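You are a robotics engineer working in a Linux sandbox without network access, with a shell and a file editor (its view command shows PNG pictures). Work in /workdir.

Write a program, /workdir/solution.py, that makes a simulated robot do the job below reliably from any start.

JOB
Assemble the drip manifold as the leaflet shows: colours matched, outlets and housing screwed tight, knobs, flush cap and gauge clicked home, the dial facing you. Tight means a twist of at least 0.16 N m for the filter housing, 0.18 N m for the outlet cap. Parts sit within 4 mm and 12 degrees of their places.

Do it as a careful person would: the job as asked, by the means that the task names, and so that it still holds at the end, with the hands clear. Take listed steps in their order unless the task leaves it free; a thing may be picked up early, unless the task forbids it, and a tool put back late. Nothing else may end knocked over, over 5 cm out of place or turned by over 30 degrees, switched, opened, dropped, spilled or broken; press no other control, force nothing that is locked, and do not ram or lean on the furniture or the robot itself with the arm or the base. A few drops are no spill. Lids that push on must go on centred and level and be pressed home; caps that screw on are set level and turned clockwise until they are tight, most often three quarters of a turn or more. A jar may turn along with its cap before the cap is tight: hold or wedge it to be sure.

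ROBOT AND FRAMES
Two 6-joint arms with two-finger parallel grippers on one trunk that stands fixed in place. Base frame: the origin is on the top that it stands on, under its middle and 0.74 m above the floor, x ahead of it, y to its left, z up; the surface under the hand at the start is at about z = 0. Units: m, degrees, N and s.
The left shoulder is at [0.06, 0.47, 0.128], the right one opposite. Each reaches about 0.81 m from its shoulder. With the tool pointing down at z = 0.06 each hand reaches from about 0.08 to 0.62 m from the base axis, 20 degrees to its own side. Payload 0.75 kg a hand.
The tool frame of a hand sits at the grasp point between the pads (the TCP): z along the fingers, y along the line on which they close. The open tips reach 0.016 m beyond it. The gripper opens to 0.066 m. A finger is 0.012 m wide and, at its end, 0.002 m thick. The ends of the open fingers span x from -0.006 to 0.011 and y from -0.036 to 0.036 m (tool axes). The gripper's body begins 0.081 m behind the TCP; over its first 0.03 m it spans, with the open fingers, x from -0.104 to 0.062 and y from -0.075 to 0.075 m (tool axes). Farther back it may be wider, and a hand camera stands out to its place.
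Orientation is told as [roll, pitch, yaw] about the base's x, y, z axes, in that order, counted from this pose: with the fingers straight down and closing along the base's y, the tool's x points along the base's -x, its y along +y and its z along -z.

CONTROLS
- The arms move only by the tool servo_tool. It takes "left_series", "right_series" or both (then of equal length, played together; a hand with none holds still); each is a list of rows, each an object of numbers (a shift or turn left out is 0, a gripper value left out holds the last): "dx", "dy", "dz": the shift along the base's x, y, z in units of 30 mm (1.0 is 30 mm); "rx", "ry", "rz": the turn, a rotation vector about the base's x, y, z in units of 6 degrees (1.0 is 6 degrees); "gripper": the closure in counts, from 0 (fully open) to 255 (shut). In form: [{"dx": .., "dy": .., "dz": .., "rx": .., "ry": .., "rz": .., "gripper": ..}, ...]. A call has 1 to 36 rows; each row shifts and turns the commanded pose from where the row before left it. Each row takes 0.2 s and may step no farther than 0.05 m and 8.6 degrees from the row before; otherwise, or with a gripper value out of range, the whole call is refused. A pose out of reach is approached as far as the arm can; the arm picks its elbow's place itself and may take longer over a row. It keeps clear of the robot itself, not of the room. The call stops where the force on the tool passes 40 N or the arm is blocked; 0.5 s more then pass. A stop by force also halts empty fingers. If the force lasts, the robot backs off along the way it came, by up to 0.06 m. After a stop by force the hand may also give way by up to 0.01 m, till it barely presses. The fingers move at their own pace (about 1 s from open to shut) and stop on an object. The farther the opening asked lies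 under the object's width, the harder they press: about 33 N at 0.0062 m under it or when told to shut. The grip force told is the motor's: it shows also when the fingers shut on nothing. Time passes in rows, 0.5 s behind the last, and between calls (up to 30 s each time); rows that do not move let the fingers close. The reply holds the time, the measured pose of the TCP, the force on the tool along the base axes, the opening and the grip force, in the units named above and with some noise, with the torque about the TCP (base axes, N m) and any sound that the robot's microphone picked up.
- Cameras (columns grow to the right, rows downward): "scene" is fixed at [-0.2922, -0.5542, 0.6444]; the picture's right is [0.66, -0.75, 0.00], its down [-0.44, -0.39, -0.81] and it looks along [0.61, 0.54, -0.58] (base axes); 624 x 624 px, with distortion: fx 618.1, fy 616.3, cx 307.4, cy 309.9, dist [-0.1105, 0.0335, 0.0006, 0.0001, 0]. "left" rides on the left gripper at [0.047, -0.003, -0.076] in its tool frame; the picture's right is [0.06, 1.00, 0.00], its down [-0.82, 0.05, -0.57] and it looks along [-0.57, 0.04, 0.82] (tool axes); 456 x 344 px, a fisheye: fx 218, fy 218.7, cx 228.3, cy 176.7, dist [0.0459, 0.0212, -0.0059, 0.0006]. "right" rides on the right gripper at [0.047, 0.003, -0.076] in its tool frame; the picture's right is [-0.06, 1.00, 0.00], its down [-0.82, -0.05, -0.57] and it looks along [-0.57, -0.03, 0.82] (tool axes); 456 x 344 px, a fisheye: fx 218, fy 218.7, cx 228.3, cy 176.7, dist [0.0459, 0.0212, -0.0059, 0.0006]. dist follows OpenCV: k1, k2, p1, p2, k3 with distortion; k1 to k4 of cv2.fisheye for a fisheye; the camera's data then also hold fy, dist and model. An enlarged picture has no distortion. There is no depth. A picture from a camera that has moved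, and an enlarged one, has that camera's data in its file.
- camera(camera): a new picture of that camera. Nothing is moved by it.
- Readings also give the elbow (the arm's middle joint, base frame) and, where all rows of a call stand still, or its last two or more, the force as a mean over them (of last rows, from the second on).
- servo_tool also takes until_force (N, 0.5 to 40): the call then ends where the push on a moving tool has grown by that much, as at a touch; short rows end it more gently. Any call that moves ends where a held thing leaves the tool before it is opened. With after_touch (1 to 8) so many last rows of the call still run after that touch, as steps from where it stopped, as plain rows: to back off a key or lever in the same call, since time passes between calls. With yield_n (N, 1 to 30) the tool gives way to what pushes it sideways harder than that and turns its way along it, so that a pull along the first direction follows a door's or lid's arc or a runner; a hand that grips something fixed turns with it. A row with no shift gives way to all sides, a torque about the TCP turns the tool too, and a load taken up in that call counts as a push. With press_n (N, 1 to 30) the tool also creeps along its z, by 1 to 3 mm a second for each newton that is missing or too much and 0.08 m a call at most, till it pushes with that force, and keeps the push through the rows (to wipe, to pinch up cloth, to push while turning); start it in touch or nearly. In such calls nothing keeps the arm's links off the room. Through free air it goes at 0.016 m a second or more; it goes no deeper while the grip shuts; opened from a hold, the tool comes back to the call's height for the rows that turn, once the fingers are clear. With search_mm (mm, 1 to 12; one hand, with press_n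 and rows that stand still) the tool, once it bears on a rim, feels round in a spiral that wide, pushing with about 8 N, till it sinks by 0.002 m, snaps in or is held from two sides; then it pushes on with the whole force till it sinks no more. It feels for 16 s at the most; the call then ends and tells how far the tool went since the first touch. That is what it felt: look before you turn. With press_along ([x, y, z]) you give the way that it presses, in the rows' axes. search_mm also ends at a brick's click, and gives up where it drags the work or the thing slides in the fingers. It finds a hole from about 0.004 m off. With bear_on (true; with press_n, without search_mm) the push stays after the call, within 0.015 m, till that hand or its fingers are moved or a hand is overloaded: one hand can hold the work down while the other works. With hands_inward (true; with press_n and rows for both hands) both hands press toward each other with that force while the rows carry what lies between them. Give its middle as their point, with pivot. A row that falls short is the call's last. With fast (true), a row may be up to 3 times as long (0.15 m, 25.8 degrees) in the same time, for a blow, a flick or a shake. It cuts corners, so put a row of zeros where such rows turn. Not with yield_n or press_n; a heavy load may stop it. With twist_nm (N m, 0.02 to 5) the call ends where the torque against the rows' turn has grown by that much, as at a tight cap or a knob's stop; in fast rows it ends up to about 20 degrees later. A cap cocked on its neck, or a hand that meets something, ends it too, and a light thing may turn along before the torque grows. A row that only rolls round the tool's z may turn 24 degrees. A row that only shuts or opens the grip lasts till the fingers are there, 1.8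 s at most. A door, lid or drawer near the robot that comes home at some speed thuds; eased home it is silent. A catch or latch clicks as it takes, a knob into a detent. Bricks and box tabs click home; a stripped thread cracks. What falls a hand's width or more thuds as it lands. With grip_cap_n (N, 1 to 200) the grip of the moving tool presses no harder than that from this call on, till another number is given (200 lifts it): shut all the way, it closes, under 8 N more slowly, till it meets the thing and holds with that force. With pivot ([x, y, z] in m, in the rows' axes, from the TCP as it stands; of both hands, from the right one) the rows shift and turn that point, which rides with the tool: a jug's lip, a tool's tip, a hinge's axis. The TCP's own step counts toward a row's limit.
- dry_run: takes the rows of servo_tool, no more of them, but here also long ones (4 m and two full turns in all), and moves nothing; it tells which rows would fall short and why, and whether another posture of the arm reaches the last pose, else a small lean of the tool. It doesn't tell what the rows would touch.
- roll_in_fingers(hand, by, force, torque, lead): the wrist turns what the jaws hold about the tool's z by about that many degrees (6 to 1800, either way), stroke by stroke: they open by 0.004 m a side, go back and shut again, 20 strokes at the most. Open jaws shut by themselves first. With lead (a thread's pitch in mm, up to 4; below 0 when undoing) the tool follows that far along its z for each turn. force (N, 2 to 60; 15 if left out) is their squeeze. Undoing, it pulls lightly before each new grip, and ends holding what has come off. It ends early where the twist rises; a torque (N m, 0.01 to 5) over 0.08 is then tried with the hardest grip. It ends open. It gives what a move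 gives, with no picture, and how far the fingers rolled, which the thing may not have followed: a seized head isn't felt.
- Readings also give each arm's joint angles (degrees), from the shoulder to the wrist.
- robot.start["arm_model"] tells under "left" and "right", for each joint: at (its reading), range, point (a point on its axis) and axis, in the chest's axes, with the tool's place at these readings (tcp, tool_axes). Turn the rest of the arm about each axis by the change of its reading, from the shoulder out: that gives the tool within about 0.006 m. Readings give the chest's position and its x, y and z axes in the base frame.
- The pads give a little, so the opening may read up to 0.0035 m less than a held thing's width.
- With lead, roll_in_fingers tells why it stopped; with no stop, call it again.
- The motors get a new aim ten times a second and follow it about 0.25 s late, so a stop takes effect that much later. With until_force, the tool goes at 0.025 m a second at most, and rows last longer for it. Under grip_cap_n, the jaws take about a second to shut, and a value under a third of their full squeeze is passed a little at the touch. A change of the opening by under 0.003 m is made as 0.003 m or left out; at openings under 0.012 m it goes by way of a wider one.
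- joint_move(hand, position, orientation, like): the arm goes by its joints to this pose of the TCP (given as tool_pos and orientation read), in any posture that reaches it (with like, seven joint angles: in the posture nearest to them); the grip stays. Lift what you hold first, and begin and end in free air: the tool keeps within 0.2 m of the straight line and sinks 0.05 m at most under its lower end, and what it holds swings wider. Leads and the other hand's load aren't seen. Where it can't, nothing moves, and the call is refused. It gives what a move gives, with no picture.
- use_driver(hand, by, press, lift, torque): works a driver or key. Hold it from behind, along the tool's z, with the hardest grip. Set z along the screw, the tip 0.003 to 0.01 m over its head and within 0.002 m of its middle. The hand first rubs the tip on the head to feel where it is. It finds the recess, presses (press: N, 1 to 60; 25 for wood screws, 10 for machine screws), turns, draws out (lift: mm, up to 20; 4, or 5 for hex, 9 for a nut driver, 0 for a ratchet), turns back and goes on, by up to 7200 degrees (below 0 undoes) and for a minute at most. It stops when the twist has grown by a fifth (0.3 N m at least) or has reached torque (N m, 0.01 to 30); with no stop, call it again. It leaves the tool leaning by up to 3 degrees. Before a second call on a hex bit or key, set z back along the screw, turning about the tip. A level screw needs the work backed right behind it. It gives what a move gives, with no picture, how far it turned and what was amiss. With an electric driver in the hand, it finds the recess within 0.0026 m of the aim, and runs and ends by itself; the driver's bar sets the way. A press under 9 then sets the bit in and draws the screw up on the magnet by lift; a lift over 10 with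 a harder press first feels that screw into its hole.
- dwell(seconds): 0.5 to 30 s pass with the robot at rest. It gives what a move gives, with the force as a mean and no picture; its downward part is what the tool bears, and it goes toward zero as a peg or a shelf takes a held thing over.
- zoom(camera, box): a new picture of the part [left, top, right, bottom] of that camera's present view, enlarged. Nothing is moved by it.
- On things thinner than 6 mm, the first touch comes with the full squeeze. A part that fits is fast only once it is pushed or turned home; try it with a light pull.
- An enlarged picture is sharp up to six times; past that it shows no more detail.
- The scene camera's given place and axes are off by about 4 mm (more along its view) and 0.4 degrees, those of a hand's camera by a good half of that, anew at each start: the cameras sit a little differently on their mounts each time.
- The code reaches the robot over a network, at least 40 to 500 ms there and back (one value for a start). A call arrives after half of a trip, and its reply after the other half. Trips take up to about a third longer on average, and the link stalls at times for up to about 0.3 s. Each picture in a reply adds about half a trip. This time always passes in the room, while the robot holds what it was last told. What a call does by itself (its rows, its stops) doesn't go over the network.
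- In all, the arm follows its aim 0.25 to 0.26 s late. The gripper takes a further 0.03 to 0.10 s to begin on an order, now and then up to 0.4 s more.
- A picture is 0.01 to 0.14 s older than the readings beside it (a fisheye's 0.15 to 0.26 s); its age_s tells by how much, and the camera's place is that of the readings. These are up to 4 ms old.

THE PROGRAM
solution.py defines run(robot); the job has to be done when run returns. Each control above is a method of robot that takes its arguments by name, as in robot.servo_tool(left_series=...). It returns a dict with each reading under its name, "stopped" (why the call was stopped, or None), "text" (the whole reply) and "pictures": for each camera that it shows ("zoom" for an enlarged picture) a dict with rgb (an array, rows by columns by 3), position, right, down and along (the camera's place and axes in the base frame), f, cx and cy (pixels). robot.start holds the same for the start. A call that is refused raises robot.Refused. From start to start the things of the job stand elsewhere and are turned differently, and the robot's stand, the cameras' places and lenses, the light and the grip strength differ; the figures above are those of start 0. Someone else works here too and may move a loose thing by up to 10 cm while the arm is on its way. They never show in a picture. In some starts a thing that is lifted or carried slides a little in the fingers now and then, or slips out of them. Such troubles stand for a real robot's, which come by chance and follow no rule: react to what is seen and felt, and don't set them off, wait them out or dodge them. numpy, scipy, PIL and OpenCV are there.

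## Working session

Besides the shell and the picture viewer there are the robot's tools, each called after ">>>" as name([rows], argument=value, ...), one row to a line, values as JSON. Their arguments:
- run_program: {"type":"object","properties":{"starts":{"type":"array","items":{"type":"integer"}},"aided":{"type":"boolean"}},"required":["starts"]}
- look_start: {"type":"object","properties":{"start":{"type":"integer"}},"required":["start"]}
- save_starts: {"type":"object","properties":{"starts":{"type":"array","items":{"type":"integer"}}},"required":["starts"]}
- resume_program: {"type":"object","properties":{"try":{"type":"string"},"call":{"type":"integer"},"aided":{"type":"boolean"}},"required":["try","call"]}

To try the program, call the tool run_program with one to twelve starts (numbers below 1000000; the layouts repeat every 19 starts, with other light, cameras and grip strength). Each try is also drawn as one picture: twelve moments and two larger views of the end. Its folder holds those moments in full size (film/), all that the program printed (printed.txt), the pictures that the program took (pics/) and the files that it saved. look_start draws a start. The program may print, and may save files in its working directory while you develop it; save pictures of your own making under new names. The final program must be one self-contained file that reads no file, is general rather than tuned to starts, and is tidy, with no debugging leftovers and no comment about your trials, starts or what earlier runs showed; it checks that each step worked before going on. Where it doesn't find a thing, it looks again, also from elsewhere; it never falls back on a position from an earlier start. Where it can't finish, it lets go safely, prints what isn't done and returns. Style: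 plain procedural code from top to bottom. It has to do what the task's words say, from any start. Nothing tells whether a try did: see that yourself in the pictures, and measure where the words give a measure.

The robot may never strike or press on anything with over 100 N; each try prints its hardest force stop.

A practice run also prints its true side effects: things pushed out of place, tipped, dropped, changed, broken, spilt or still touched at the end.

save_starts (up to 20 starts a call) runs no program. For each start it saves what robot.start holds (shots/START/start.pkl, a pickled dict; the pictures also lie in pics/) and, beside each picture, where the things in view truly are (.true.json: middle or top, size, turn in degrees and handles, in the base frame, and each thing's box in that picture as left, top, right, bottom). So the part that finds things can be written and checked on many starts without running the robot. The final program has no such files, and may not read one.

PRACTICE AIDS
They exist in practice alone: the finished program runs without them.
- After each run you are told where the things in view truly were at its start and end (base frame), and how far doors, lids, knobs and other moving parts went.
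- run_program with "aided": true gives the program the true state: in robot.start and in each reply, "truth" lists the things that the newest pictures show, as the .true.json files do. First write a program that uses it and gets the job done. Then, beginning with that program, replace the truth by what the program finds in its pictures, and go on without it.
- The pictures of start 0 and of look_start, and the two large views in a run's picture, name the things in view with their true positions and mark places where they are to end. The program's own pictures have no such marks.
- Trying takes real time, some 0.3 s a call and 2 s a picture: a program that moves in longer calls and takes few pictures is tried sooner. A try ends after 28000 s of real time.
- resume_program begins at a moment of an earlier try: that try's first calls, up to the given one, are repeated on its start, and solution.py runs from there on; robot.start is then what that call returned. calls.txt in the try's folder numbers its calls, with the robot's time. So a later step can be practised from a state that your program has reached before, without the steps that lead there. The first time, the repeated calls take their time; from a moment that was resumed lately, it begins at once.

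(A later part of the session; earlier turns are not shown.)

```bash
cd /workdir && cat src/sa_survey.py src/sb_run.py
```

```text
# ---------------------------------------------------------------- getting to know the table

# Views for the left hand, mirrored for the right: x, y, z (m), yaw and lean (degrees).
BOARD_VIEWS = [(0.33, 0.03, 0.22, 0, 0), (0.38, 0.12, 0.19, -90, 0), (0.32, 0.1, 0.18, -45, 25), (0.36, 0.1, 0.19, 50, 0)]
SPARE_VIEWS = [(0.38, 0.08, 0.2, 0, 0), (0.28, 0.05, 0.22, -20, 10), (0.36, 0.2, 0.22, -30, 0)]
TABLE_VIEWS = [(0.5, 0.35, 0.2, 0, 0), (0.35, 0.35, 0.2, 0, -5), (0.25, 0.3, 0.2, 0, -15), (0.26, 0.09, 0.2, 0, -5),
               (0.15, 0.17, 0.21, -10, -24)]


def view_from(job, arm, x, y, z, yaw, lean):
    make_way(job, arm)
    travel(job, arm, within_reach(arm, pointing((x, y * arm.side, z), yaw * arm.side * DEG, lean * DEG)), 0.066)
    pic = take_picture(job, arm)
    DEV.case(job, arm, pic, 'view')  #D
    return pic


def find_labels(job, arm, pic):
    """Finds the manifold roughly, by its row of four coloured labels, and reads their colours."""
    masks = np.dstack([vivid(arm, pic), sort_pixels(arm, pic) == SORTS.index('board')]).astype(np.float32)
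    cell, best = 0.004, (0, None, None)
    grid = np.moveaxis(np.mgrid[0.15:0.6:cell, -0.5:0.45:cell, BOARD_TOP * MM:1:1], 0, -1)[:, :, 0]
    for yaw in np.arange(-24, 25, 2) * DEG:
        u, v = np.moveaxis(pixels_of(pic, carry(turned(z=yaw), grid)).astype(np.float32), -1, 0)
        shares = np.array([cv2.blur(cv2.remap(mask, u, v, cv2.INTER_NEAREST), (13, 5)) for mask in masks.transpose(2, 0, 1)])
        labels = np.array([np.roll(shares[:-1], round(-y * MM / cell), 2) for y in LINES])
        beside = sum(np.roll(shares[-1], round(-y * MM / cell), 1) for y in (PORT_Y, FILTER_Y))
        score = np.sqrt(labels.max(0).clip(0)).sum(0) + np.sqrt(labels.max(1).clip(0)).sum(0) + beside
        row, column = np.unravel_index(score.argmax(), score.shape)
        if score[row, column] > best[0]:
            origin = carry(turned(z=yaw), grid[row, column] - (LABEL_X * MM, 0, 0))
            best = score[row, column], np.r_[origin[:2], yaw], labels[:, :, row, column]
    _, pose, shares = best
    DEV.log('labels', pose, shares.max(1), shares.argmax(1))  #D
    if pose is None or shares.max(1).min() < 0.15 or len(set(shares.argmax(1))) < len(LINES):
        return False
    job.labels = [list(COLOURS)[number] for number in shares.argmax(1)]
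    job.board.shape = manifold_shape(job.labels)
    job.errors[:3] = pose
    job.doubt[:3], job.doubt[:, :3] = 0, 0
    job.doubt[:3, :3] = np.diag([0.02, 0.02, 4 * DEG]) ** 2
    return True


def find_leaflet(job, views):
    """The leaflet behind the manifold: the leaning sheet that best covers the white pixels and none of the table's."""
    eyes, along, white = [], [], []
    for arm, pic in views:
        pixels = np.indices(pic['hidden'].shape)[::-1, ::5, ::5].reshape(2, -1).T
        sorts, spots = sort_pixels(arm, pic)[pixels[:, 1], pixels[:, 0]], at_height(pic, pixels, 0)
        telling = (sorts == SORTS.index('white')) & (abs(spots[:, 1]) < 0.5) & (spots[:, 0] < 0.8)
        telling = (telling | (sorts == SORTS.index('table'))) & (spots[:, 0] > job.errors[0] + 0.075)
        along.append(spots[telling] - pic['pose'][:3, 3])
        eyes.append(np.tile(pic['pose'][:3, 3], (telling.sum(), 1)))
        white.append(sorts[telling] == SORTS.index('white'))
    eyes, along, white = np.vstack(eyes), np.vstack(along), np.concatenate(white)

    def sheet(values):
        x, y, yaw, tilt = values * (0.01, 0.01, DEG, 3 * DEG)
        return true_board(job.errors) @ shifted(0.12 + x, y - 0.05) @ turned(z=yaw) @ turned(y=30 * DEG + tilt)

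    def misfit(values):
        back = inv(sheet(values))
        eye, ray = carry(back, eyes), along @ back[:3, :3].T
        hit = eye - ray * (eye[:, :1] / np.maximum(ray[:, :1], 1e-6))
        inside = np.minimum(0.213 - abs(hit[:, 1]), 0.15 - abs(hit[:, 2] - 0.15))
        return np.tanh(inside / 0.003) @ np.where(white, -1, 1) + values @ values

    pose = sheet(minimize(misfit, np.zeros(4), method='Powell', options={'xtol': 0.02}).x)
    DEV.log('leaflet', pose[:3, 3], np.arccos(pose[2, 2]) / DEG)  #D
    prop = placed([box(WHITE, 50, 250, -220, 220, 0, 60)], shifted(*pose[:3, 3]) @ turned(z=heading(pose[:, 0])))
    return placed([box(WHITE, -3, 5, -220, 220, 0, 300)], pose) + prop


def find_rack(job, views):
    """The markers' rack: the long wooden block that best agrees with all pictures. Its x points away from the robot."""
    pics = [bare_table(job, arm, pic) for arm, pic in views]
    racks = [guess for pic in pics for guess in candidates_in(job, pic, ['wood']) if guess.kind == 'rack']
    if not racks:
        return None
    rack = max(racks, key=lambda guess: sum(np.prod(likeness(pic, guess.shape, guess.pose)) for pic in pics))
    pics = [pic for pic in pics if likeness(pic, rack.shape, rack.pose)[1] > 0.3]
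    rack.trust = 1 + climb(job, pics, rack, (3, 2, 1, 0.5, 0.25)) / max(len(pics), 1)
    rack.pose = rack.pose @ turned(z=np.pi * (rack.pose[0, 0] < 0))
    return rack


def follow_rack(job, arm, pic, rack):
    """The rack is light and gets dragged along, so it is sought anew whenever a hand comes to it."""
    if climb(job, [bare_table(job, arm, pic)], rack, (2, 1, 0.5)) < 0.55:
        rack.pose = (find_rack(job, [(arm, pic)]) or rack).pose


def find_markers(job, rack):
    """Looks at the markers' faces from the robot's side, for their colours and their exact places."""
    arm = min(job.arms, key=lambda arm: norm(arm.shoulder - rack.pose[:3, 3]))
    markers = [new_thing('marker', 'red', slot, rack) for slot in RACK_SLOTS]
    for back, height in ((0.06, 0.2), (0.1, 0.19), (0.02, 0.22)):
        make_way(job, arm)
        travel(job, arm, within_reach(arm, rack.pose @ pointing((-back, 0, height), 0, 10 * DEG)), 0.066)
        follow_rack(job, arm, take_picture(job, arm), rack)
        pic = take_picture(job, arm, carry(rack.pose, (0, 0, 0.06)), 0.11)
        refine(job, pic, rack, 4)
        pixels = np.argwhere(~pic['hidden'][::2, ::2])[:, ::-1] * 2
        flags = [placed(marker.shape, inv(pic['pose']) @ pose_of(job, marker))[1] for marker in markers]
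        which, hues = cast(flags, rays(pic, pixels), np.zeros(3))[2], vivid(arm, pic)[pixels[:, 1], pixels[:, 0]]
        shares = np.array([hues[which == slot].sum(0) / max((which == slot).sum(), 100) for slot in range(len(markers))])
        DEV.log('markers', shares.max(1), shares.argmax(1))  #D
        if shares.max(1).min() > 0.3 and len(set(shares.argmax(1))) == len(markers):
            job.things += [new_thing('marker', list(COLOURS)[number], marker.pose, rack)
                           for marker, number in zip(markers, shares.argmax(1))]
            refine(job, pic, rack)
            DEV.log('rack', rack.pose[:3, 3] / MM, heading(rack.pose[:, 0]) / DEG)  #D
            DEV.show(pic, 'markers'); DEV.case(job, arm, pic, 'markers')  #D
            return
    raise Trouble('the markers in the rack could not be told apart')


def survey(job, aside):
    """Calibrates both arms on the manifold and finds everything that is on the table."""
    views, job.things = [], []
    for arm in job.arms:
        sightings = 0
        for view in np.add(BOARD_VIEWS + SPARE_VIEWS, (aside, aside, 0, 0, 0)):
            views.append((arm, view_from(job, arm, *view)))
            if job.labels or find_labels(job, *views[-1]):
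                sightings += sight_board(job, *views[-1], 45)
            if sightings == len(BOARD_VIEWS):
                break
        if sightings < 2:
            job.labels = None
            raise Trouble('the manifold was not found')
        views += [(arm, view_from(job, arm, *view)) for view in np.add(TABLE_VIEWS, (0, aside, 0, 0, 0))]
    for arm, pic in views:
        place_picture(job, arm, pic)
    job.fixtures = own_parts(job) + find_leaflet(job, views)
    rack = find_rack(job, views)
    if not rack:
        raise Trouble('the rack with the markers was not found')
    job.things.append(rack)
    find_markers(job, rack)
    for arm, pic in views:
        scan(job, arm, pic)
    DEV.things(job)  #D


def get_to_know(job):
    """Surveys the table, from other viewpoints if need be."""
    for aside in (0, 0.03, -0.03):
        try:
            return survey(job, aside)
        except Trouble as trouble:
            print('%s; looking again' % trouble)
            DEV.log('TROUBLE', trouble)  #D
    raise Trouble('the things of the job were not found')


def own_parts(job):
    """The robot's post and the feet of its arms."""
    post = [rod(GREY, 54, 0, 50), rod(BLACK, 44, 50, 125)]
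    post += placed([rod(BLACK, 26, 0, 400)], shifted(z=0.1) @ turned(y=-20 * DEG))
    return post + [solid for arm in job.arms
                   for solid in placed([rod(BLACK, 110, 0, 25), rod(BLACK, 75, 25, 170)], shifted(*arm.shoulder[:2]))]


def new_job(robot):
    robot = Rec(robot)  #D
    return Record(robot=robot, reply=robot.start, heard='', arms=[new_arm(robot.start, hand) for hand in HANDS],
                  errors=np.zeros(45), doubt=np.diag(np.r_[1, 1, 1, ARM_DOUBT, ARM_DOUBT] ** 2), labels=None,
                  board=Record(shape=[], base=None), lost=False, things=[], fixtures=[], places=[], last_seen=np.zeros(3))


# ---------------------------------------------------------------- the job

# Heights (mm) of each part's lower end: at home, surely inside, at the rim, and clear of everything.
HEIGHTS = {'knob': (47, 52, 56, 56), 'insert': (62.5, 68, 78, 78), 'cap': (68, 76, 86.7, 86.7),
           'screen': (58, 65, 74.2, 74.2), 'housing': (62.4, 71.5, 74.2, 116), 'flush cap': (121.5, 126, 131.4, 131.4),
           'gauge': (58.5, 65, 72.2, 72.2), 'marker': (17.5, 28, 42.3, 42.3)}


def new_place(kind, colour, x, y):
    """A place, with the side on which the hand's camera sees most of the manifold and how much that counts."""
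    seat, inside, mouth, entry = np.array(HEIGHTS[kind]) * MM
    frame = shifted(x * MM, y * MM, seat)
    frames, camera, view = ([frame @ spin for spin in SPINS], (-1, 0, 0), 0.6) if kind in ROUND else ([frame], (0, -1, 0), 2)
    return Record(kind=kind, colour=colour, frame=frame, frames=frames, camera=camera, view=view,
                  inside=inside - seat, mouth=mouth - seat, entry=entry - seat, turned=0.0,
                  click=kind in ('knob', 'flush cap', 'gauge'), twist=kind in ('cap', 'housing'), thing=None, done=False)


def leaflet_steps(job):
    """The places on the manifold, in the leaflet's order."""
    lines = list(zip(job.labels, LINES))
    return ([new_place('knob', None, VALVE_X, y) for _, y in lines]
            + [new_place('insert', colour, 0, y) for colour, y in lines]
            + [new_place('cap', None, 0, y) for _, y in lines]
            + [new_place(kind, None, 0, FILTER_Y) for kind in ('screen', 'housing', 'flush cap')]
            + [new_place('gauge', None, 0, PORT_Y)]
            + [new_place('marker', colour, RAIL_X, y) for colour, y in lines])


def serving_arms(job, place):
    """The arms that reach a place well, the nearer one first."""
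    def distance(arm):
        return norm((seat_of(job, place)[:3, 3] - arm.shoulder)[:2])

    near, far = sorted(job.arms, key=distance)
    limit = 0.56 if place.twist else 0.61 if place.kind in ROUND else 0.8
    return [near, far] if distance(far) < limit else [near]


def plan_mounting(job, thing, place):
    """A move to the place. The gauge lies on its dial, so it can only go in sideways, to be turned later."""
    frames = [true_board(job.errors) @ frame for frame in place.frames]
    if thing.kind == 'gauge' and not is_upright(thing.pose):
        frames = [frames[0] @ turned(z=yaw * DEG) for yaw in (90, 75, 105, -90, -75, -105)]
    return plan_move(job, serving_arms(job, place), thing, frames, place)


def mount(job, plan, place):
    arm, thing, seated = plan.arm, plan.thing, plan.thing.base is job.board
    grip(job, plan)
    place.frame, place.thing = inv(true_board(job.errors)) @ plan.end, thing
    if seated:
        go_round(job, arm, place, difference(plan.end, pose_of(job, thing))[5] * -1, pace=4)
        DEV.state(job, arm, 'turned', difference(plan.end, pose_of(job, thing))[3:] / DEG)  #D
        sink(job, arm, place)
    else:
        lift(job, arm)
        put_in(job, arm, place)
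    if thing.kind not in ROUND and abs(heading(place.frame[:, 0])) > 10 * DEG:
        loosen(job, arm, job.board, place.frame @ shifted(z=offset_from(job, place)[2]))
        height_seen(job, arm, place)  #D
        withdraw(job, arm)
    else:
        finish(job, arm, place)


def prepare(job, thing, place):
    """Sets a thing down anew: upright if it can be, and where the arm that mounts it can take it."""
    pose, arms, plan = pose_of(job, thing), serving_arms(job, place), None
    arm = arms[0] if thing.kind in ROUND else min(arms, key=lambda arm: norm(arm.shoulder - pose[:3, 3]))
    if thing.kind in ROUND and pose[2, 2] > -0.7:
        plan = plan_setting_down(job, thing, arm, 0)
    if not plan and not is_upright(pose):
        plan = plan_setting_down(job, thing, arm, max(KINDS[thing.kind][1][:2], key=abs))
    if not plan:
        thing.trust -= 0.3
        raise Trouble('there is no way to take the %s' % thing.kind)
    grip(job, plan)
    lift(job, plan.arm)
    set_down(job, plan.arm, plan.end)
    thing.moves += 1


def suitable(job, place):
    return [thing for thing in job.things if (thing.kind, thing.colour) == (place.kind, place.colour)
            and thing.base is not job.board and thing.trust > (-0.2 if thing.base else 0.45)]


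def look_for(job, place):
    """Looks the table over, first near where the last thing went missing, till a part for the place turns up."""
    def distance(option):
        arm, (x, y, *_) = option
        return norm(job.last_seen[:2] - (x - 0.1, y * arm.side))

    for arm, view in sorted(product(job.arms, TABLE_VIEWS + BOARD_VIEWS + SPARE_VIEWS), key=distance):
        pic = view_from(job, arm, *view)
        sight_board(job, arm, pic)
        scan(job, arm, pic)
        DEV.things(job)  #D
        if any(thing.trust > 0.7 for thing in suitable(job, place)):
            return


def advance(job, place):
    """Makes the next move towards having the right part home in a place."""
    thing, arm = place.thing, serving_arms(job, place)[0]
    if thing in job.things and thing.base is job.board and thing.trust < 0.45:
        job.things.remove(thing)
    if thing not in job.things or thing.base is not job.board:
        if not any(thing.trust > (0.3 if thing.base else 0.65) for thing in suitable(job, place)):
            look_for(job, place)
        if not suitable(job, place):
            raise Trouble('no %s is to be seen' % place.kind)
        thing = min(suitable(job, place),
                    key=lambda thing: norm(middle_of(job, thing) - arm.shoulder) + 3 * max(0.8 - thing.trust, 0))
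    job.last_seen = middle_of(job, thing)
    plan = plan_mounting(job, thing, place) if is_upright(thing.pose) or thing.kind not in ROUND else None
    if plan and (thing.base or thing.moves > 1 or (plan.tilt < 32 * DEG if thing.kind in ROUND else plan.cost < 30)):
        mount(job, plan, place)
    else:
        prepare(job, thing, place)


def put_aside(job, arm):
    """Sets the held thing down on a free spot, in the first way of resting that its grasp allows."""
    thing, hand = arm.held, hand_points(min(arm.width + 0.011, 0.066))
    tilts = sorted(KINDS[thing.kind][1], key=lambda tilt: abs(np.cos(tilt * DEG) - pose_of(job, thing)[2, 2]))
    for tilt, spot in product(tilts + [0], free_spots(job, thing, arm)[:60:5]):
        rest = resting(thing.shape, turned(y=tilt * DEG))
        frame = best_frame(arm, obstacles(job), [spot @ spin @ rest for spin in SPINS], arm.grasp, hand)[1]
        if frame is not None:
            return set_down(job, arm, frame)
    raise Trouble('there is no room for the %s' % thing.kind)


def recover(job):
    """Empties the hands and takes them up. What has left the fingers is forgotten, to be looked for."""
    for arm in job.arms:
        thing = arm.held
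        place = next((place for place in job.places if place.thing is thing and not place.done), None)
        if thing and not holds(job, arm):
            job.things.remove(thing)
            job.last_seen, thing.arm, arm.held = tool_pose(job, arm)[:3, 3], None, None
        elif thing and place and norm(offset_from(job, place)) < place.inside:
            loosen(job, arm, job.board, place.frame @ shifted(z=max(offset_from(job, place)[2], 0)))
        elif thing:
            relax(job, arm)
            withdraw(job, arm)
            put_aside(job, arm)
        if tool_pose(job, arm)[2, 3] < OVERHEAD + 0.02:
            set_grip(job, arm, max(job.reply[arm.hand + '_opening'], arm.width + 0.011))
            withdraw(job, arm)
    for view in BOARD_VIEWS + SPARE_VIEWS:
        if job.lost:
            pic = view_from(job, job.arms[0], *view)
            job.lost = not (sight_board(job, job.arms[0], pic, 45)
                            or find_labels(job, job.arms[0], pic) and sight_board(job, job.arms[0], pic, 45))


def fill(job, place):
    """Gets the right part home in a place."""
    troubled = False
    for _ in range(12):
        try:
            if troubled:
                recover(job)
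            troubled = False
            advance(job, place)
        except Trouble as trouble:
            print('%s; trying again' % trouble)
            DEV.log('TROUBLE', trouble); DEV.checkpoint(job, 'trouble')  #D
            troubled = True
        if place.done:
            return
    raise Trouble('the %s could not be fitted' % place.kind)


def stand_back(job):
    """Lets go of whatever is held and takes both hands clear."""
    for _ in range(3):
        try:
            recover(job)
            for arm in job.arms:
                travel(job, arm, rest_pose(arm), 0.066)
            return
        except Trouble as trouble:
            print(trouble)


def run(robot):
    job = new_job(robot)
    try:
        get_to_know(job)
        job.places = leaflet_steps(job)
        for place in job.places:
            DEV.checkpoint(job, 'STEP %d %s' % ([other is place for other in job.places].index(True), place.kind))  #D
            fill(job, place)
    except Trouble as trouble:
        print('Giving up: %s.' % trouble)
    stand_back(job)
    undone = [' '.join(filter(None, (place.colour, place.kind))) for place in job.places if not place.done]
    if undone or not job.places:
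        print('Not done: %s.' % (', '.join(undone) or 'the whole assembly'))
    else:
        print('The manifold is assembled.')
```

```bash
cd /workdir && cat src/s2_vision.py && cat dev/hooks.py dev/off.py exp/common.py build.py
```

```text
# ---------------------------------------------------------------- cameras

def project(pic, points):
    """Pixels of points that are given in the camera's frame."""
    points = np.asarray(points, float)
    if pic.get('model') == 'fisheye':
        off_axis = norm(points[..., :2], axis=-1) + 1e-12
        angle = np.arctan2(off_axis, points[..., 2])
        scale = angle * np.polyval([*pic['dist'][::-1], 1], angle ** 2) / off_axis
    else:
        scale = 1 / np.maximum(points[..., 2], 1e-4)
    return points[..., :2] * scale[..., None] * (pic['f'], pic.get('fy', pic['f'])) + (pic['cx'], pic['cy'])


def rays(pic, pixels):
    """Unit rays through pixels, in the camera's frame."""
    flat = (np.asarray(pixels, float) - (pic['cx'], pic['cy'])) / (pic['f'], pic.get('fy', pic['f']))
    if pic.get('model') != 'fisheye':
        return unit(np.concatenate([flat, np.ones_like(flat[..., :1])], -1))
    angle = bent = norm(flat, axis=-1, keepdims=True) + 1e-12
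    for _ in range(8):
        angle = bent / np.polyval([*pic['dist'][::-1], 1], angle ** 2)
    return np.concatenate([flat / bent * np.sin(angle), np.cos(angle)], -1)


def pixels_of(pic, points):
    return project(pic, carry(inv(pic['pose']), points))


def at_height(pic, pixels, z):
    """Where the rays through pixels meet a level plane."""
    eye, along = pic['pose'][:3, 3], rays(pic, pixels) @ pic['pose'][:3, :3].T
    return eye + along * ((z - eye[2]) / np.minimum(along[..., 2:], -1e-3))


def in_view(pic, pixels, margin=4):
    """Which pixels lie in the picture and beside the fingers."""
    height, width = pic['hidden'].shape
    inside = (pixels >= margin).all(-1) & (pixels < (width - margin, height - margin)).all(-1)
    u, v = np.clip(pixels.round().astype(int), 0, (width - 1, height - 1)).T
    return inside & ~pic['hidden'][v, u].T


def softened(pic, stride=1):
    """The picture, blurred for reading it at every so many pixels."""
    if stride not in pic['soft']:
        pic['soft'][stride] = cv2.GaussianBlur(pic['rgb'].astype(np.float32), (0, 0), 0.8 * stride)
    return pic['soft'][stride]


def colours_at(pic, pixels, stride=1):
    u, v = np.moveaxis(pixels.astype(np.float32), -1, 0)
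    return cv2.remap(softened(pic, stride), u, v, cv2.INTER_LINEAR, borderMode=cv2.BORDER_REPLICATE)


def contrast(step, mean):
    """A step of colour as one of brightness and two of hue. Shadows hardly change the hue, so it counts for more."""
    return step / (mean + 20) @ np.array([[1 / 3, 2.1, -1.2], [1 / 3, -2.1, -1.2], [1 / 3, 0, 2.4]], np.float32)


def along_step(found, wanted):
    """How much of a contrast is the wanted one. A slight step of brightness may be reversed by a shadow."""
    parts = found * unit(wanted)
    reversible = (abs(wanted[..., 0]) < 0.5) & (parts[..., 0] < 0)
    return parts.sum(-1) - 1.7 * parts[..., 0] * reversible


# ---------------------------------------------------------------- shapes and their edges

# A solid is the unit cylinder or the unit cube, mapped by its frame. Edges to be matched: t(op), b(ottom), s(ides).
Solid = namedtuple('Solid', 'round frame colour edges')


def rod(colour, radius, z0, z1, edges='', x=0, y=0):
    frame = shifted(x * MM, y * MM, (z0 + z1) / 2 * MM) @ np.diag([radius * MM, radius * MM, (z1 - z0) / 2 * MM, 1])
    return Solid(True, frame, np.array(colour, float), edges)


def box(colour, x0, x1, y0, y1, z0, z1, edges=''):
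    low, high = np.array([x0, y0, z0]) * MM, np.array([x1, y1, z1]) * MM
    return Solid(False, shifted(*(low + high) / 2) @ np.diag([*(high - low) / 2, 1]), np.array(colour, float), edges)


def placed(shape, pose):
    return [solid._replace(frame=pose @ solid.frame) for solid in shape]


def cast(solids, along, up):
    """Depth, shaded colour and number of the solid that each ray from the origin meets."""
    depth, colour, which = np.full(len(along), 9.0), np.zeros((len(along), 3)), np.full(len(along), -1)
    for number, solid in enumerate(solids):
        middle = solid.frame[:3, 3]
        beyond = middle @ middle - (solid.frame[:3, :3] ** 2).sum()
        near = np.flatnonzero(along @ middle > np.sqrt(beyond)) if beyond > 0 else np.arange(len(along))
        if not len(near):
            continue
        back = inv(solid.frame)
        eye, ray = back[:3, 3], along[near] @ back[:3, :3].T + 1e-12
        enter, leave = (-np.sign(ray) - eye) / ray, (np.sign(ray) - eye) / ray
        if solid.round:
            a, b = (ray[:, :2] ** 2).sum(1), ray[:, :2] @ eye[:2]
            square = b * b - a * (eye[:2] @ eye[:2] - 1)
            root = np.sqrt(np.maximum(square, 0))
            enter[:, 0] = enter[:, 1] = np.where(square > 0, (-b - root) / a, 9)
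            leave[:, 0] = leave[:, 1] = (root - b) / a
        face, far = enter.argmax(1), enter.max(1)
        hit = (far < leave.min(1)) & (far > 0) & (far < depth[near])
        near, far, ray, face = near[hit], far[hit], ray[hit], face[hit]
        normal = -np.sign(ray) * np.eye(3)[face]
        if solid.round:
            normal[face < 2, :2] = (eye + ray * far[:, None])[face < 2, :2]
        depth[near], which[near] = far, number
        colour[near] = solid.colour * (0.72 + 0.28 * unit(normal @ back[:3, :3]) @ up)[:, None]
    return depth, colour, which


def outline(solid, per_radian):
    """Points along a solid's edges as seen from the origin, and the edges' directions, on the unit solid."""
    counts = norm(solid.frame[:3, :3], axis=0) * per_radian / max(norm(solid.frame[:3, 3]), 0.05)
    points, tangents, lines = [np.zeros((0, 3))], [np.zeros((0, 3))], []
    for z, name in ((1, 't'), (-1, 'b')):
        if name in solid.edges and solid.round:
            around = np.linspace(0, 2 * np.pi, int(np.clip(6.3 * counts[0], 10, 160)), endpoint=False)
            points.append(np.c_[np.cos(around), np.sin(around), np.full(len(around), z)])
            tangents.append(np.c_[-np.sin(around), np.cos(around), 0 * around])
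        elif name in solid.edges:
            lines += [((0, -1, z), 0), ((0, 1, z), 0), ((-1, 0, z), 1), ((1, 0, z), 1)]
    if 's' in solid.edges and solid.round:
        eye = inv(solid.frame)[:2, 3]
        if norm(eye) > 1.2:
            sides = heading(eye) + np.arccos(1 / norm(eye)) * np.array([-1, 1])
            lines += [((np.cos(side), np.sin(side), 0), 2) for side in sides]
    elif 's' in solid.edges:
        lines += [((x, y, 0), 2) for x in (-1, 1) for y in (-1, 1)]
    for middle, axis in lines:
        count = int(np.clip(2 * counts[axis], 2, 120))
        tangents.append(np.tile(np.eye(3)[axis], (count, 1)))
        points.append(middle + tangents[-1] * ((np.arange(count)[:, None] + 0.5) / count * 2 - 1))
    return np.vstack(points), np.vstack(tangents)


def normals_of(pic, points, tangents):
    along = unit(project(pic, points + 1e-4 * unit(tangents)) - project(pic, points))
    return np.c_[-along[:, 1], along[:, 0]]


def visible_edges(pic, shape, pose, backdrop, spacing=4):
    """The edges that the picture should show: points in the shape's frame, normals in the picture, colour steps."""
    to_camera = inv(pic['pose'])
    solids = placed(shape, to_camera @ pose)
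    outlines = [outline(solid, pic['f'] / spacing) for solid in solids]
    owner = np.concatenate([np.full(len(points), number) for number, (points, _) in enumerate(outlines)])
    points = np.vstack([carry(solid.frame, points) for solid, (points, _) in zip(solids, outlines)])
    tangents = np.vstack([tangents @ solid.frame[:3, :3].T for solid, (_, tangents) in zip(solids, outlines)])
    keep = (points[:, 2] > 0.02) & in_view(pic, project(pic, points))
    points, tangents, owner = points[keep], tangents[keep], owner[keep]
    pixels, normals = project(pic, points), normals_of(pic, points, tangents)
    beside = rays(pic, np.vstack([pixels + normals * off for off in (0.7, -0.7, 2.2, -2.2)]))
    depth, colour, which = cast(solids + placed(backdrop, to_camera), beside, to_camera[:3, 2])
    depth, colour, which = depth.reshape(4, -1), colour.reshape(4, -1, 3), which.reshape(4, -1)
    steps = contrast(colour[0] - colour[1], colour[:2].mean(0))
    keep = (which[:2] == owner).any(0) & (which[:2] == which[2:]).all(0) & (which >= 0).all(0)
    keep &= (depth[:2].min(0) > norm(points, axis=1) * (1 - 14 / pic['f']) - MM) & (norm(steps, axis=1) > 0.12)
    return Record(points=carry(inv(to_camera @ pose), points[keep]), normals=normals[keep], steps=steps[keep])


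def seek_edges(pic, pixels, edges, reach):
    """How far along its normal each edge is found, and how clearly."""
    stride = int(np.ceil(reach / 8))
    offsets = np.arange(-np.ceil(reach / stride) - 2, np.ceil(reach / stride) + 3) * stride
    grid = pixels[:, None] + edges.normals[:, None] * offsets[:, None]
    sideways = edges.normals[:, None, ::-1] * (1.2, -1.2) * stride
    profile = sum(colours_at(pic, grid + side * sideways, stride) for side in (-1, 0, 1)) / 3
    slope = contrast(profile[:, 2:] - profile[:, :-2], profile[:, 1:-1])
    clarity = along_step(slope, edges.steps[:, None])
    rise = clarity * (profile[:, 1:-1].mean(2) + 20)
    clarity = clarity * np.clip(clarity / (norm(slope, axis=2) + 1e-6), 0, 1) ** 2
    peak = (rise[:, 1:-1] >= rise[:, 2:]) & (rise[:, 1:-1] > rise[:, :-2])
    clarity = np.where(peak, np.minimum(clarity[:, 1:-1], 0.6 * norm(edges.steps, axis=1)[:, None]), 0)
    rows, best = np.arange(len(pixels)), (clarity * np.exp(-0.7 * (offsets[2:-2] / reach) ** 2)).argmax(1)
    before, top, after = rise[rows, best], rise[rows, best + 1], rise[rows, best + 2]
    between = np.clip(0.5 * (before - after) / np.minimum(before - 2 * top + after, -1e-6), -0.5, 0.5)
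    return offsets[2:-2][best] + between * stride, np.clip((clarity[rows, best] - 0.025) / 0.1, 0, 1)


def fit_shape(pic, shape, pose, backdrop, doubt, reaches=(8, 6, 4, 3), guess=None):
    """Moves a pose, within its covariance (of a twist in its own frame), until the edges lie on the picture's."""
    twist = np.zeros(6) if guess is None else to_twist(inv(pose) @ guess)
    prior, to_camera = inv(doubt), inv(pic['pose'])
    for turn, reach in enumerate(reaches):
        if turn % 2 == 0:
            edges = visible_edges(pic, shape, pose @ from_twist(twist), backdrop)
        if len(edges.points) < 10:
            return Record(pose=pose, twist=np.zeros(6), doubt=doubt, match=0.0, count=0, middle=np.zeros(3))
        pixels = pixels_of(pic, carry(pose @ from_twist(twist), edges.points))
        offsets, clarity = seek_edges(pic, pixels, edges, reach)
        found = pixels + edges.normals * offsets[:, None]
        for width in reach * np.array([1, 0.6, 0.4, 0.3]):
            frame = to_camera @ pose @ from_twist(twist)
            points = carry(frame, edges.points)
            pixels = project(pic, points)
            miss = ((found - pixels) * edges.normals).sum(1)
            slopes = np.stack([((project(pic, points + 1e-5 * axis) - pixels) * edges.normals).sum(1) / 1e-5
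                               for axis in frame[:3, :3].T], 1)
            slopes = np.c_[slopes, np.cross(edges.points, slopes)]
            weights = clarity / (1 + (miss / width) ** 2) ** 2 / 4
            knowledge = slopes.T @ (slopes * weights[:, None]) + prior
            step = np.linalg.solve(knowledge, slopes.T @ (weights * miss) - prior @ twist)
            twist = to_twist(from_twist(twist) @ from_twist(step))
    matched = (clarity > 0.05) & (abs(miss) < max(1.5, 0.4 * reach))
    DEV.overlay(pic, pixels, matched)  #D
    return Record(pose=pose @ from_twist(twist), twist=twist, doubt=inv(knowledge), match=matched.mean(),
                           count=int(matched.sum()), middle=edges.points.mean(0))


def best_shift(pic, shape, pose, backdrop, reach, stride=2):
    """The shift in the picture, up to reach pixels, at which a shape's edges match best, and how well they do."""
    edges = visible_edges(pic, shape, pose, backdrop, 2 * stride)
    if len(edges.points) < 10:
        return np.zeros(2), 0.0
    image = softened(pic, stride)
    slopes = np.dstack([contrast(cv2.Sobel(image, -1, *order), image) for order in ((1, 0), (0, 1))]) * (stride / 4)
    count = int(reach / stride)
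    span = count * stride
    slopes = np.pad(slopes, ((span, span), (span, span), (0, 0)))
    pixels = pixels_of(pic, carry(pose, edges.points)).round().astype(int)
    some = np.linspace(0, len(pixels) - 1, min(len(pixels), 250)).astype(int)
    score = 0
    for (u, v), normal, step in zip(pixels[some], edges.normals[some], edges.steps[some]):
        window = slopes[v:v + 2 * span + 1:stride, u:u + 2 * span + 1:stride]
        rise = along_step(window[..., :3] * normal[0] + window[..., 3:] * normal[1], step)
        score = score + np.clip(rise, 0, 0.25) * (rise ** 2 / (np.einsum('ijk,ijk->ij', window, window) + 1e-9)) ** 2
    row, column = np.unravel_index(score.argmax(), score.shape)
    return (np.array([column, row]) - count) * stride, score.max() / len(some)


def find_shape(pic, shape, pose, backdrop, doubt):
    """Fits a shape, after a search for it that is as wide as its covariance calls for."""
    points = visible_edges(pic, shape, pose, backdrop).points
    guess, reaches = pose, (6, 4, 3, 3)
    if len(points) >= 10:
        lever = np.c_[np.eye(3), np.cross(np.eye(3), points.mean(0)).T]
        distance = norm(carry(pose, points.mean(0)) - pic['pose'][:3, 3])
        blur = np.sqrt(np.trace(lever @ doubt @ lever.T) / 2) * pic['f'] / distance
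        if blur > 2.5:
            shift, _ = best_shift(pic, shape, pose, backdrop, min(4 * blur, 90), 2 if blur < 14 else 3)
            pixel = pixels_of(pic, carry(pose, points)).mean(0)
            guess = pic['pose'] @ aligning(rays(pic, pixel), rays(pic, pixel + shift)) @ inv(pic['pose']) @ pose
            reaches = (12, 8, 6, 5, 4, 3)
    return fit_shape(pic, shape, pose, backdrop, doubt, reaches, guess)


def spread(shifts, turns, frame=np.eye(4)):
    """A twist's covariance, from standard deviations (mm, degrees) along the axes of a frame and about them."""
    lever = np.kron(np.eye(2), frame[:3, :3])
    lever[:3, 3:] = np.cross(frame[:3, 3], frame[:3, :3].T).T
    lever = lever * np.r_[np.broadcast_to(shifts, 3) * MM, np.broadcast_to(turns, 3) * DEG]
    return lever @ lever.T

import pickle, numpy as np, cv2, time, os
def mk(*a): return DEV.Solid(*a)
def mr(): return DEV.Record()
class P(pickle.Pickler):
    def reducer_override(s,o): return (mk,tuple(o)) if type(o).__name__=='Solid' else (mr,(),vars(o)) if type(o).__name__=='Record' else NotImplemented
class Dev:
    n=0; on=False; last=None; ims=[]; f=None; rob=None; k=0
    def log(s,*a):
        if not s.on: return
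        if s.f is None: s.f=open('dev.txt','w')
        t=[(np.array2string(np.asarray(x,float),precision=2,suppress_small=True,max_line_width=300) if isinstance(x,(np.ndarray,list)) and np.asarray(x).dtype.kind in 'fi' else f'{x:.2f}' if isinstance(x,float) else str(x)) for x in a]
        s.f.write(f'#{s.calls()} '+' '.join(t)+'\n'); s.f.flush()
    def things(s,job): s.log('things',' '.join(f"{t.colour or ''} {t.kind}{t.pose[:2,3].round(2)}/{np.degrees(np.arccos(np.clip(t.pose[2,2],-1,1))):.0f}/{t.trust:.2f}" for t in job.things if not t.base))
    def state(s,job,arm,tag,*a):
        r=job.reply; h=arm.hand; s.log(tag,*a,'t',r['clock'],'F',np.array(r.get(h+'_mean force',r[h+'_ft_force'])),'T',np.array(r[h+'_wrist_torque']),'open',r[h+'_opening']*1e3,r[h+'_grip_force'])
    def calls(s): return s.n
    def overlay(s,pic,uv,good): pic['_ov']=(uv,good)
    def keep(s,pic): pic.setdefault('_ovs',[]).append(pic.pop('_ov',(np.zeros((0,2)),np.zeros(0,bool))))
    def draw(s,pic):
        if '_ov' in pic: s.keep(pic)
        im=np.clip(pic['rgb'].astype(np.float32)*1.25,0,255).astype(np.uint8)
        for uv,good in pic.get('_ovs',[]):
            for p,g in zip(uv,good):
                if abs(p).max()<2000: cv2.circle(im,(int(round(p[0])),int(round(p[1]))),0 if g else 1,(0,255,0) if g else (255,0,255),-1)
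        return im
    def show(s,pic,tag):
        if not s.on: return
        os.makedirs('ov',exist_ok=True); s.k+=1
        cv2.imwrite(f'ov/{pic.get("_n",0):04d}_{tag.replace(" ","_")}.jpg',s.draw(pic)[...,::-1],[1,88])
    def case(s,job,arm,pic,tag,**kw):
        if not s.on: return
        d={k:v for k,v in vars(job).items() if k!='robot'}; p={k:v for k,v in pic.items() if k not in('rays','sorts','_ovs','_ov','hidden')}; p['soft']={}
        os.makedirs('cases',exist_ok=True); f=open(f'cases/{pic.get("_n",0):04d}_{tag.replace(" ","_")}.pkl','wb'); P(f).dump((d,arm,p,kw)); f.close()
    def checkpoint(s,job,tag):
        if not s.on: return
        d={k:v for k,v in vars(job).items() if k!='robot'}
        os.makedirs('cp',exist_ok=True); f=open(f'cp/{s.n}.pkl','wb'); P(f).dump(d); f.close(); s.log('CHECKPOINT',tag,'t',round(time.time()-s.t0),'cpu',round(time.process_time()))
DEV=Dev(); DEV.t0=time.time()
class Rec:
    def __init__(s,robot,n=0):
        s.r=robot; s.start=robot.start; s.Refused=robot.Refused; s.f=open('log.pkl','wb'); DEV.n=n; DEV.on=True; s._w('start',{},robot.start)
    def _w(s,n,kw,r):
        r=dict(r)
        if 'pictures' in r: r['pictures']={c:{k:(v if k!='rgb' else None) for k,v in p.items()} for c,p in r['pictures'].items()}
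        r.pop('scene',0); r.pop('left',0); r.pop('right',0); r.pop('zoom',0)
        pickle.dump((n,kw,r),s.f); s.f.flush()
    def __getattr__(s,n):
        fn=getattr(s.r,n)
        def g(**kw):
            try: r=fn(**kw)
            except s.Refused as e:
                DEV.log('REFUSED',n,e); raise
            DEV.n+=1; s._w(n,kw,r)
            for p in r.get('pictures',{}).values(): p['_n']=DEV.n
            return r
        return g
import sys; sys.path.insert(0,'/workdir'); sys.path.insert(0,'/workdir/dev')
import pickle, json, glob, time, os
from solution import *
DEV.Solid=Solid; DEV.Record=Record; from types import SimpleNamespace
np.set_printoptions(precision=2,suppress=True,linewidth=220)
def truth(s):
    T={}
    for f in glob.glob(f'/workdir/shots/{s%19}/pics/*.true.json'):
        for t in json.load(open(f))['things']: T[(t['name'],tuple(t['centre']))]=t
    return list(T.values())
class Fake:
    def camera(s,camera): return {'pictures':{camera:s.pic}}
def newjob(start):
    job=SimpleNamespace(robot=Fake(),reply=start,arms=[new_arm(start,h) for h in HANDS],errors=np.zeros(45),things=[])
    job.doubt=np.diag(np.r_[.02,.02,.05,ARM_DOUBT,ARM_DOUBT]**2); job.manifold=manifold_shape(list(COLOURS)); return job
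def trueboard(s):
    m=[t for t in truth(s) if t['name']=='drip manifold'][0]
    return shifted(*m['centre'])@turned(z=(m['yaw']+90)*DEG)@shifted(.012,.022,-.039)
def mont(ims,cols,out):
    h=max(i.shape[0] for i in ims); w=max(i.shape[1] for i in ims); M=np.zeros((h*((len(ims)+cols-1)//cols),w*cols,3),np.uint8)
    for k,i in enumerate(ims): M[k//cols*h:k//cols*h+i.shape[0],k%cols*w:k%cols*w+i.shape[1]]=i
    cv2.imwrite(out,M[...,::-1])
def edge_of_mask(im,pic):
    e=cv2.morphologyEx(pic['hidden'].astype(np.uint8),cv2.MORPH_GRADIENT,np.ones((2,2),np.uint8))>0; im[e]=(255,255,0); return im
def case(f):
    d,arm,pic,kw=pickle.load(open(f,'rb')); job=upgrade(SimpleNamespace(**d)); place_picture(job,arm,pic); return job,arm,pic,kw
def verbose(): DEV.log=lambda *a: print(*[np.round(x,2) if isinstance(x,(float,np.ndarray)) else x for x in a])
def sortim(sorts):
    pal=np.array(list(PALETTE.values())+[(0,0,0),(255,0,255)],float); pal[SORTS.index('white')]=(200,200,200)
    return np.clip(pal[sorts]*1.3,0,255).astype(np.uint8)
import pickle, json, glob, os
DEV.Solid=Solid; DEV.Record=Record
def dev_start(): return int(os.getcwd().split('start')[-1].split('_')[0])
def dev_resume(robot,run,call):
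    job=Record(**pickle.load(open(glob.glob(f'/workdir/runs/{run:03d}_start{dev_start()}/cp/{call}.pkl')[0],'rb'))); job.robot=Rec(robot,call); return job
def upgrade(job):
    if hasattr(job,'manifold'): job.board.shape=job.manifold; job.board.base=None; job.lost=False; del job.manifold
    for t in job.things: t.shape=part_shape(t.kind,t.colour)
    return job
def dev_go(robot,run,call):
    job=upgrade(dev_resume(robot,run,call)); new=leaflet_steps(job)
    for p,q in zip(job.places,new):
        q.done,q.thing,q.turned=p.done,p.thing,p.turned
        if p.thing and p.thing.base is job.board: q.frame=p.thing.pose=moved_to(p.frame,q.frame[:3,3])
    job.places=new
    for t in job.things:
        if t.kind=='marker' and t.base and t.base.__dict__.get('kind')=='rack': t.pose=min(RACK_SLOTS,key=lambda x:abs(x[0,3]-t.pose[0,3]))
    return job

def work(job):
    try:
        for k,place in enumerate(job.places):
            if not place.done:
                DEV.checkpoint(job,'STEP %d %s'%(k,place.kind)); fill(job,place)
    except Trouble as trouble: print('Giving up',trouble)
    stand_back(job)
import sys,glob,re
mode=sys.argv[1]; out=sys.argv[2] if len(sys.argv)>2 and sys.argv[2]!='-' else 'solution.py'
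src=''.join(open(f).read().rstrip('\n')+'\n\n' for f in sorted(glob.glob('/workdir/src/s*.py')))
lines=[]
for l in src.split('\n'):
    if l.endswith('#D'):
        if mode=='final': continue
    lines.append(l)
src='\n'.join(lines).rstrip('\n')+'\n'
src=re.sub(r'\n{2,}(# -{20,})',r'\n\n\n\1',src)
if mode!='final':
    src=src.replace("import cv2\n","import sys; sys.path.insert(0,'/workdir/dev')\nfrom hooks import DEV, Rec\nimport cv2\n",1)
    for f in sys.argv[3:]: src+='\n'+open(f).read()
open('/workdir/'+out,'w').write(src)
```

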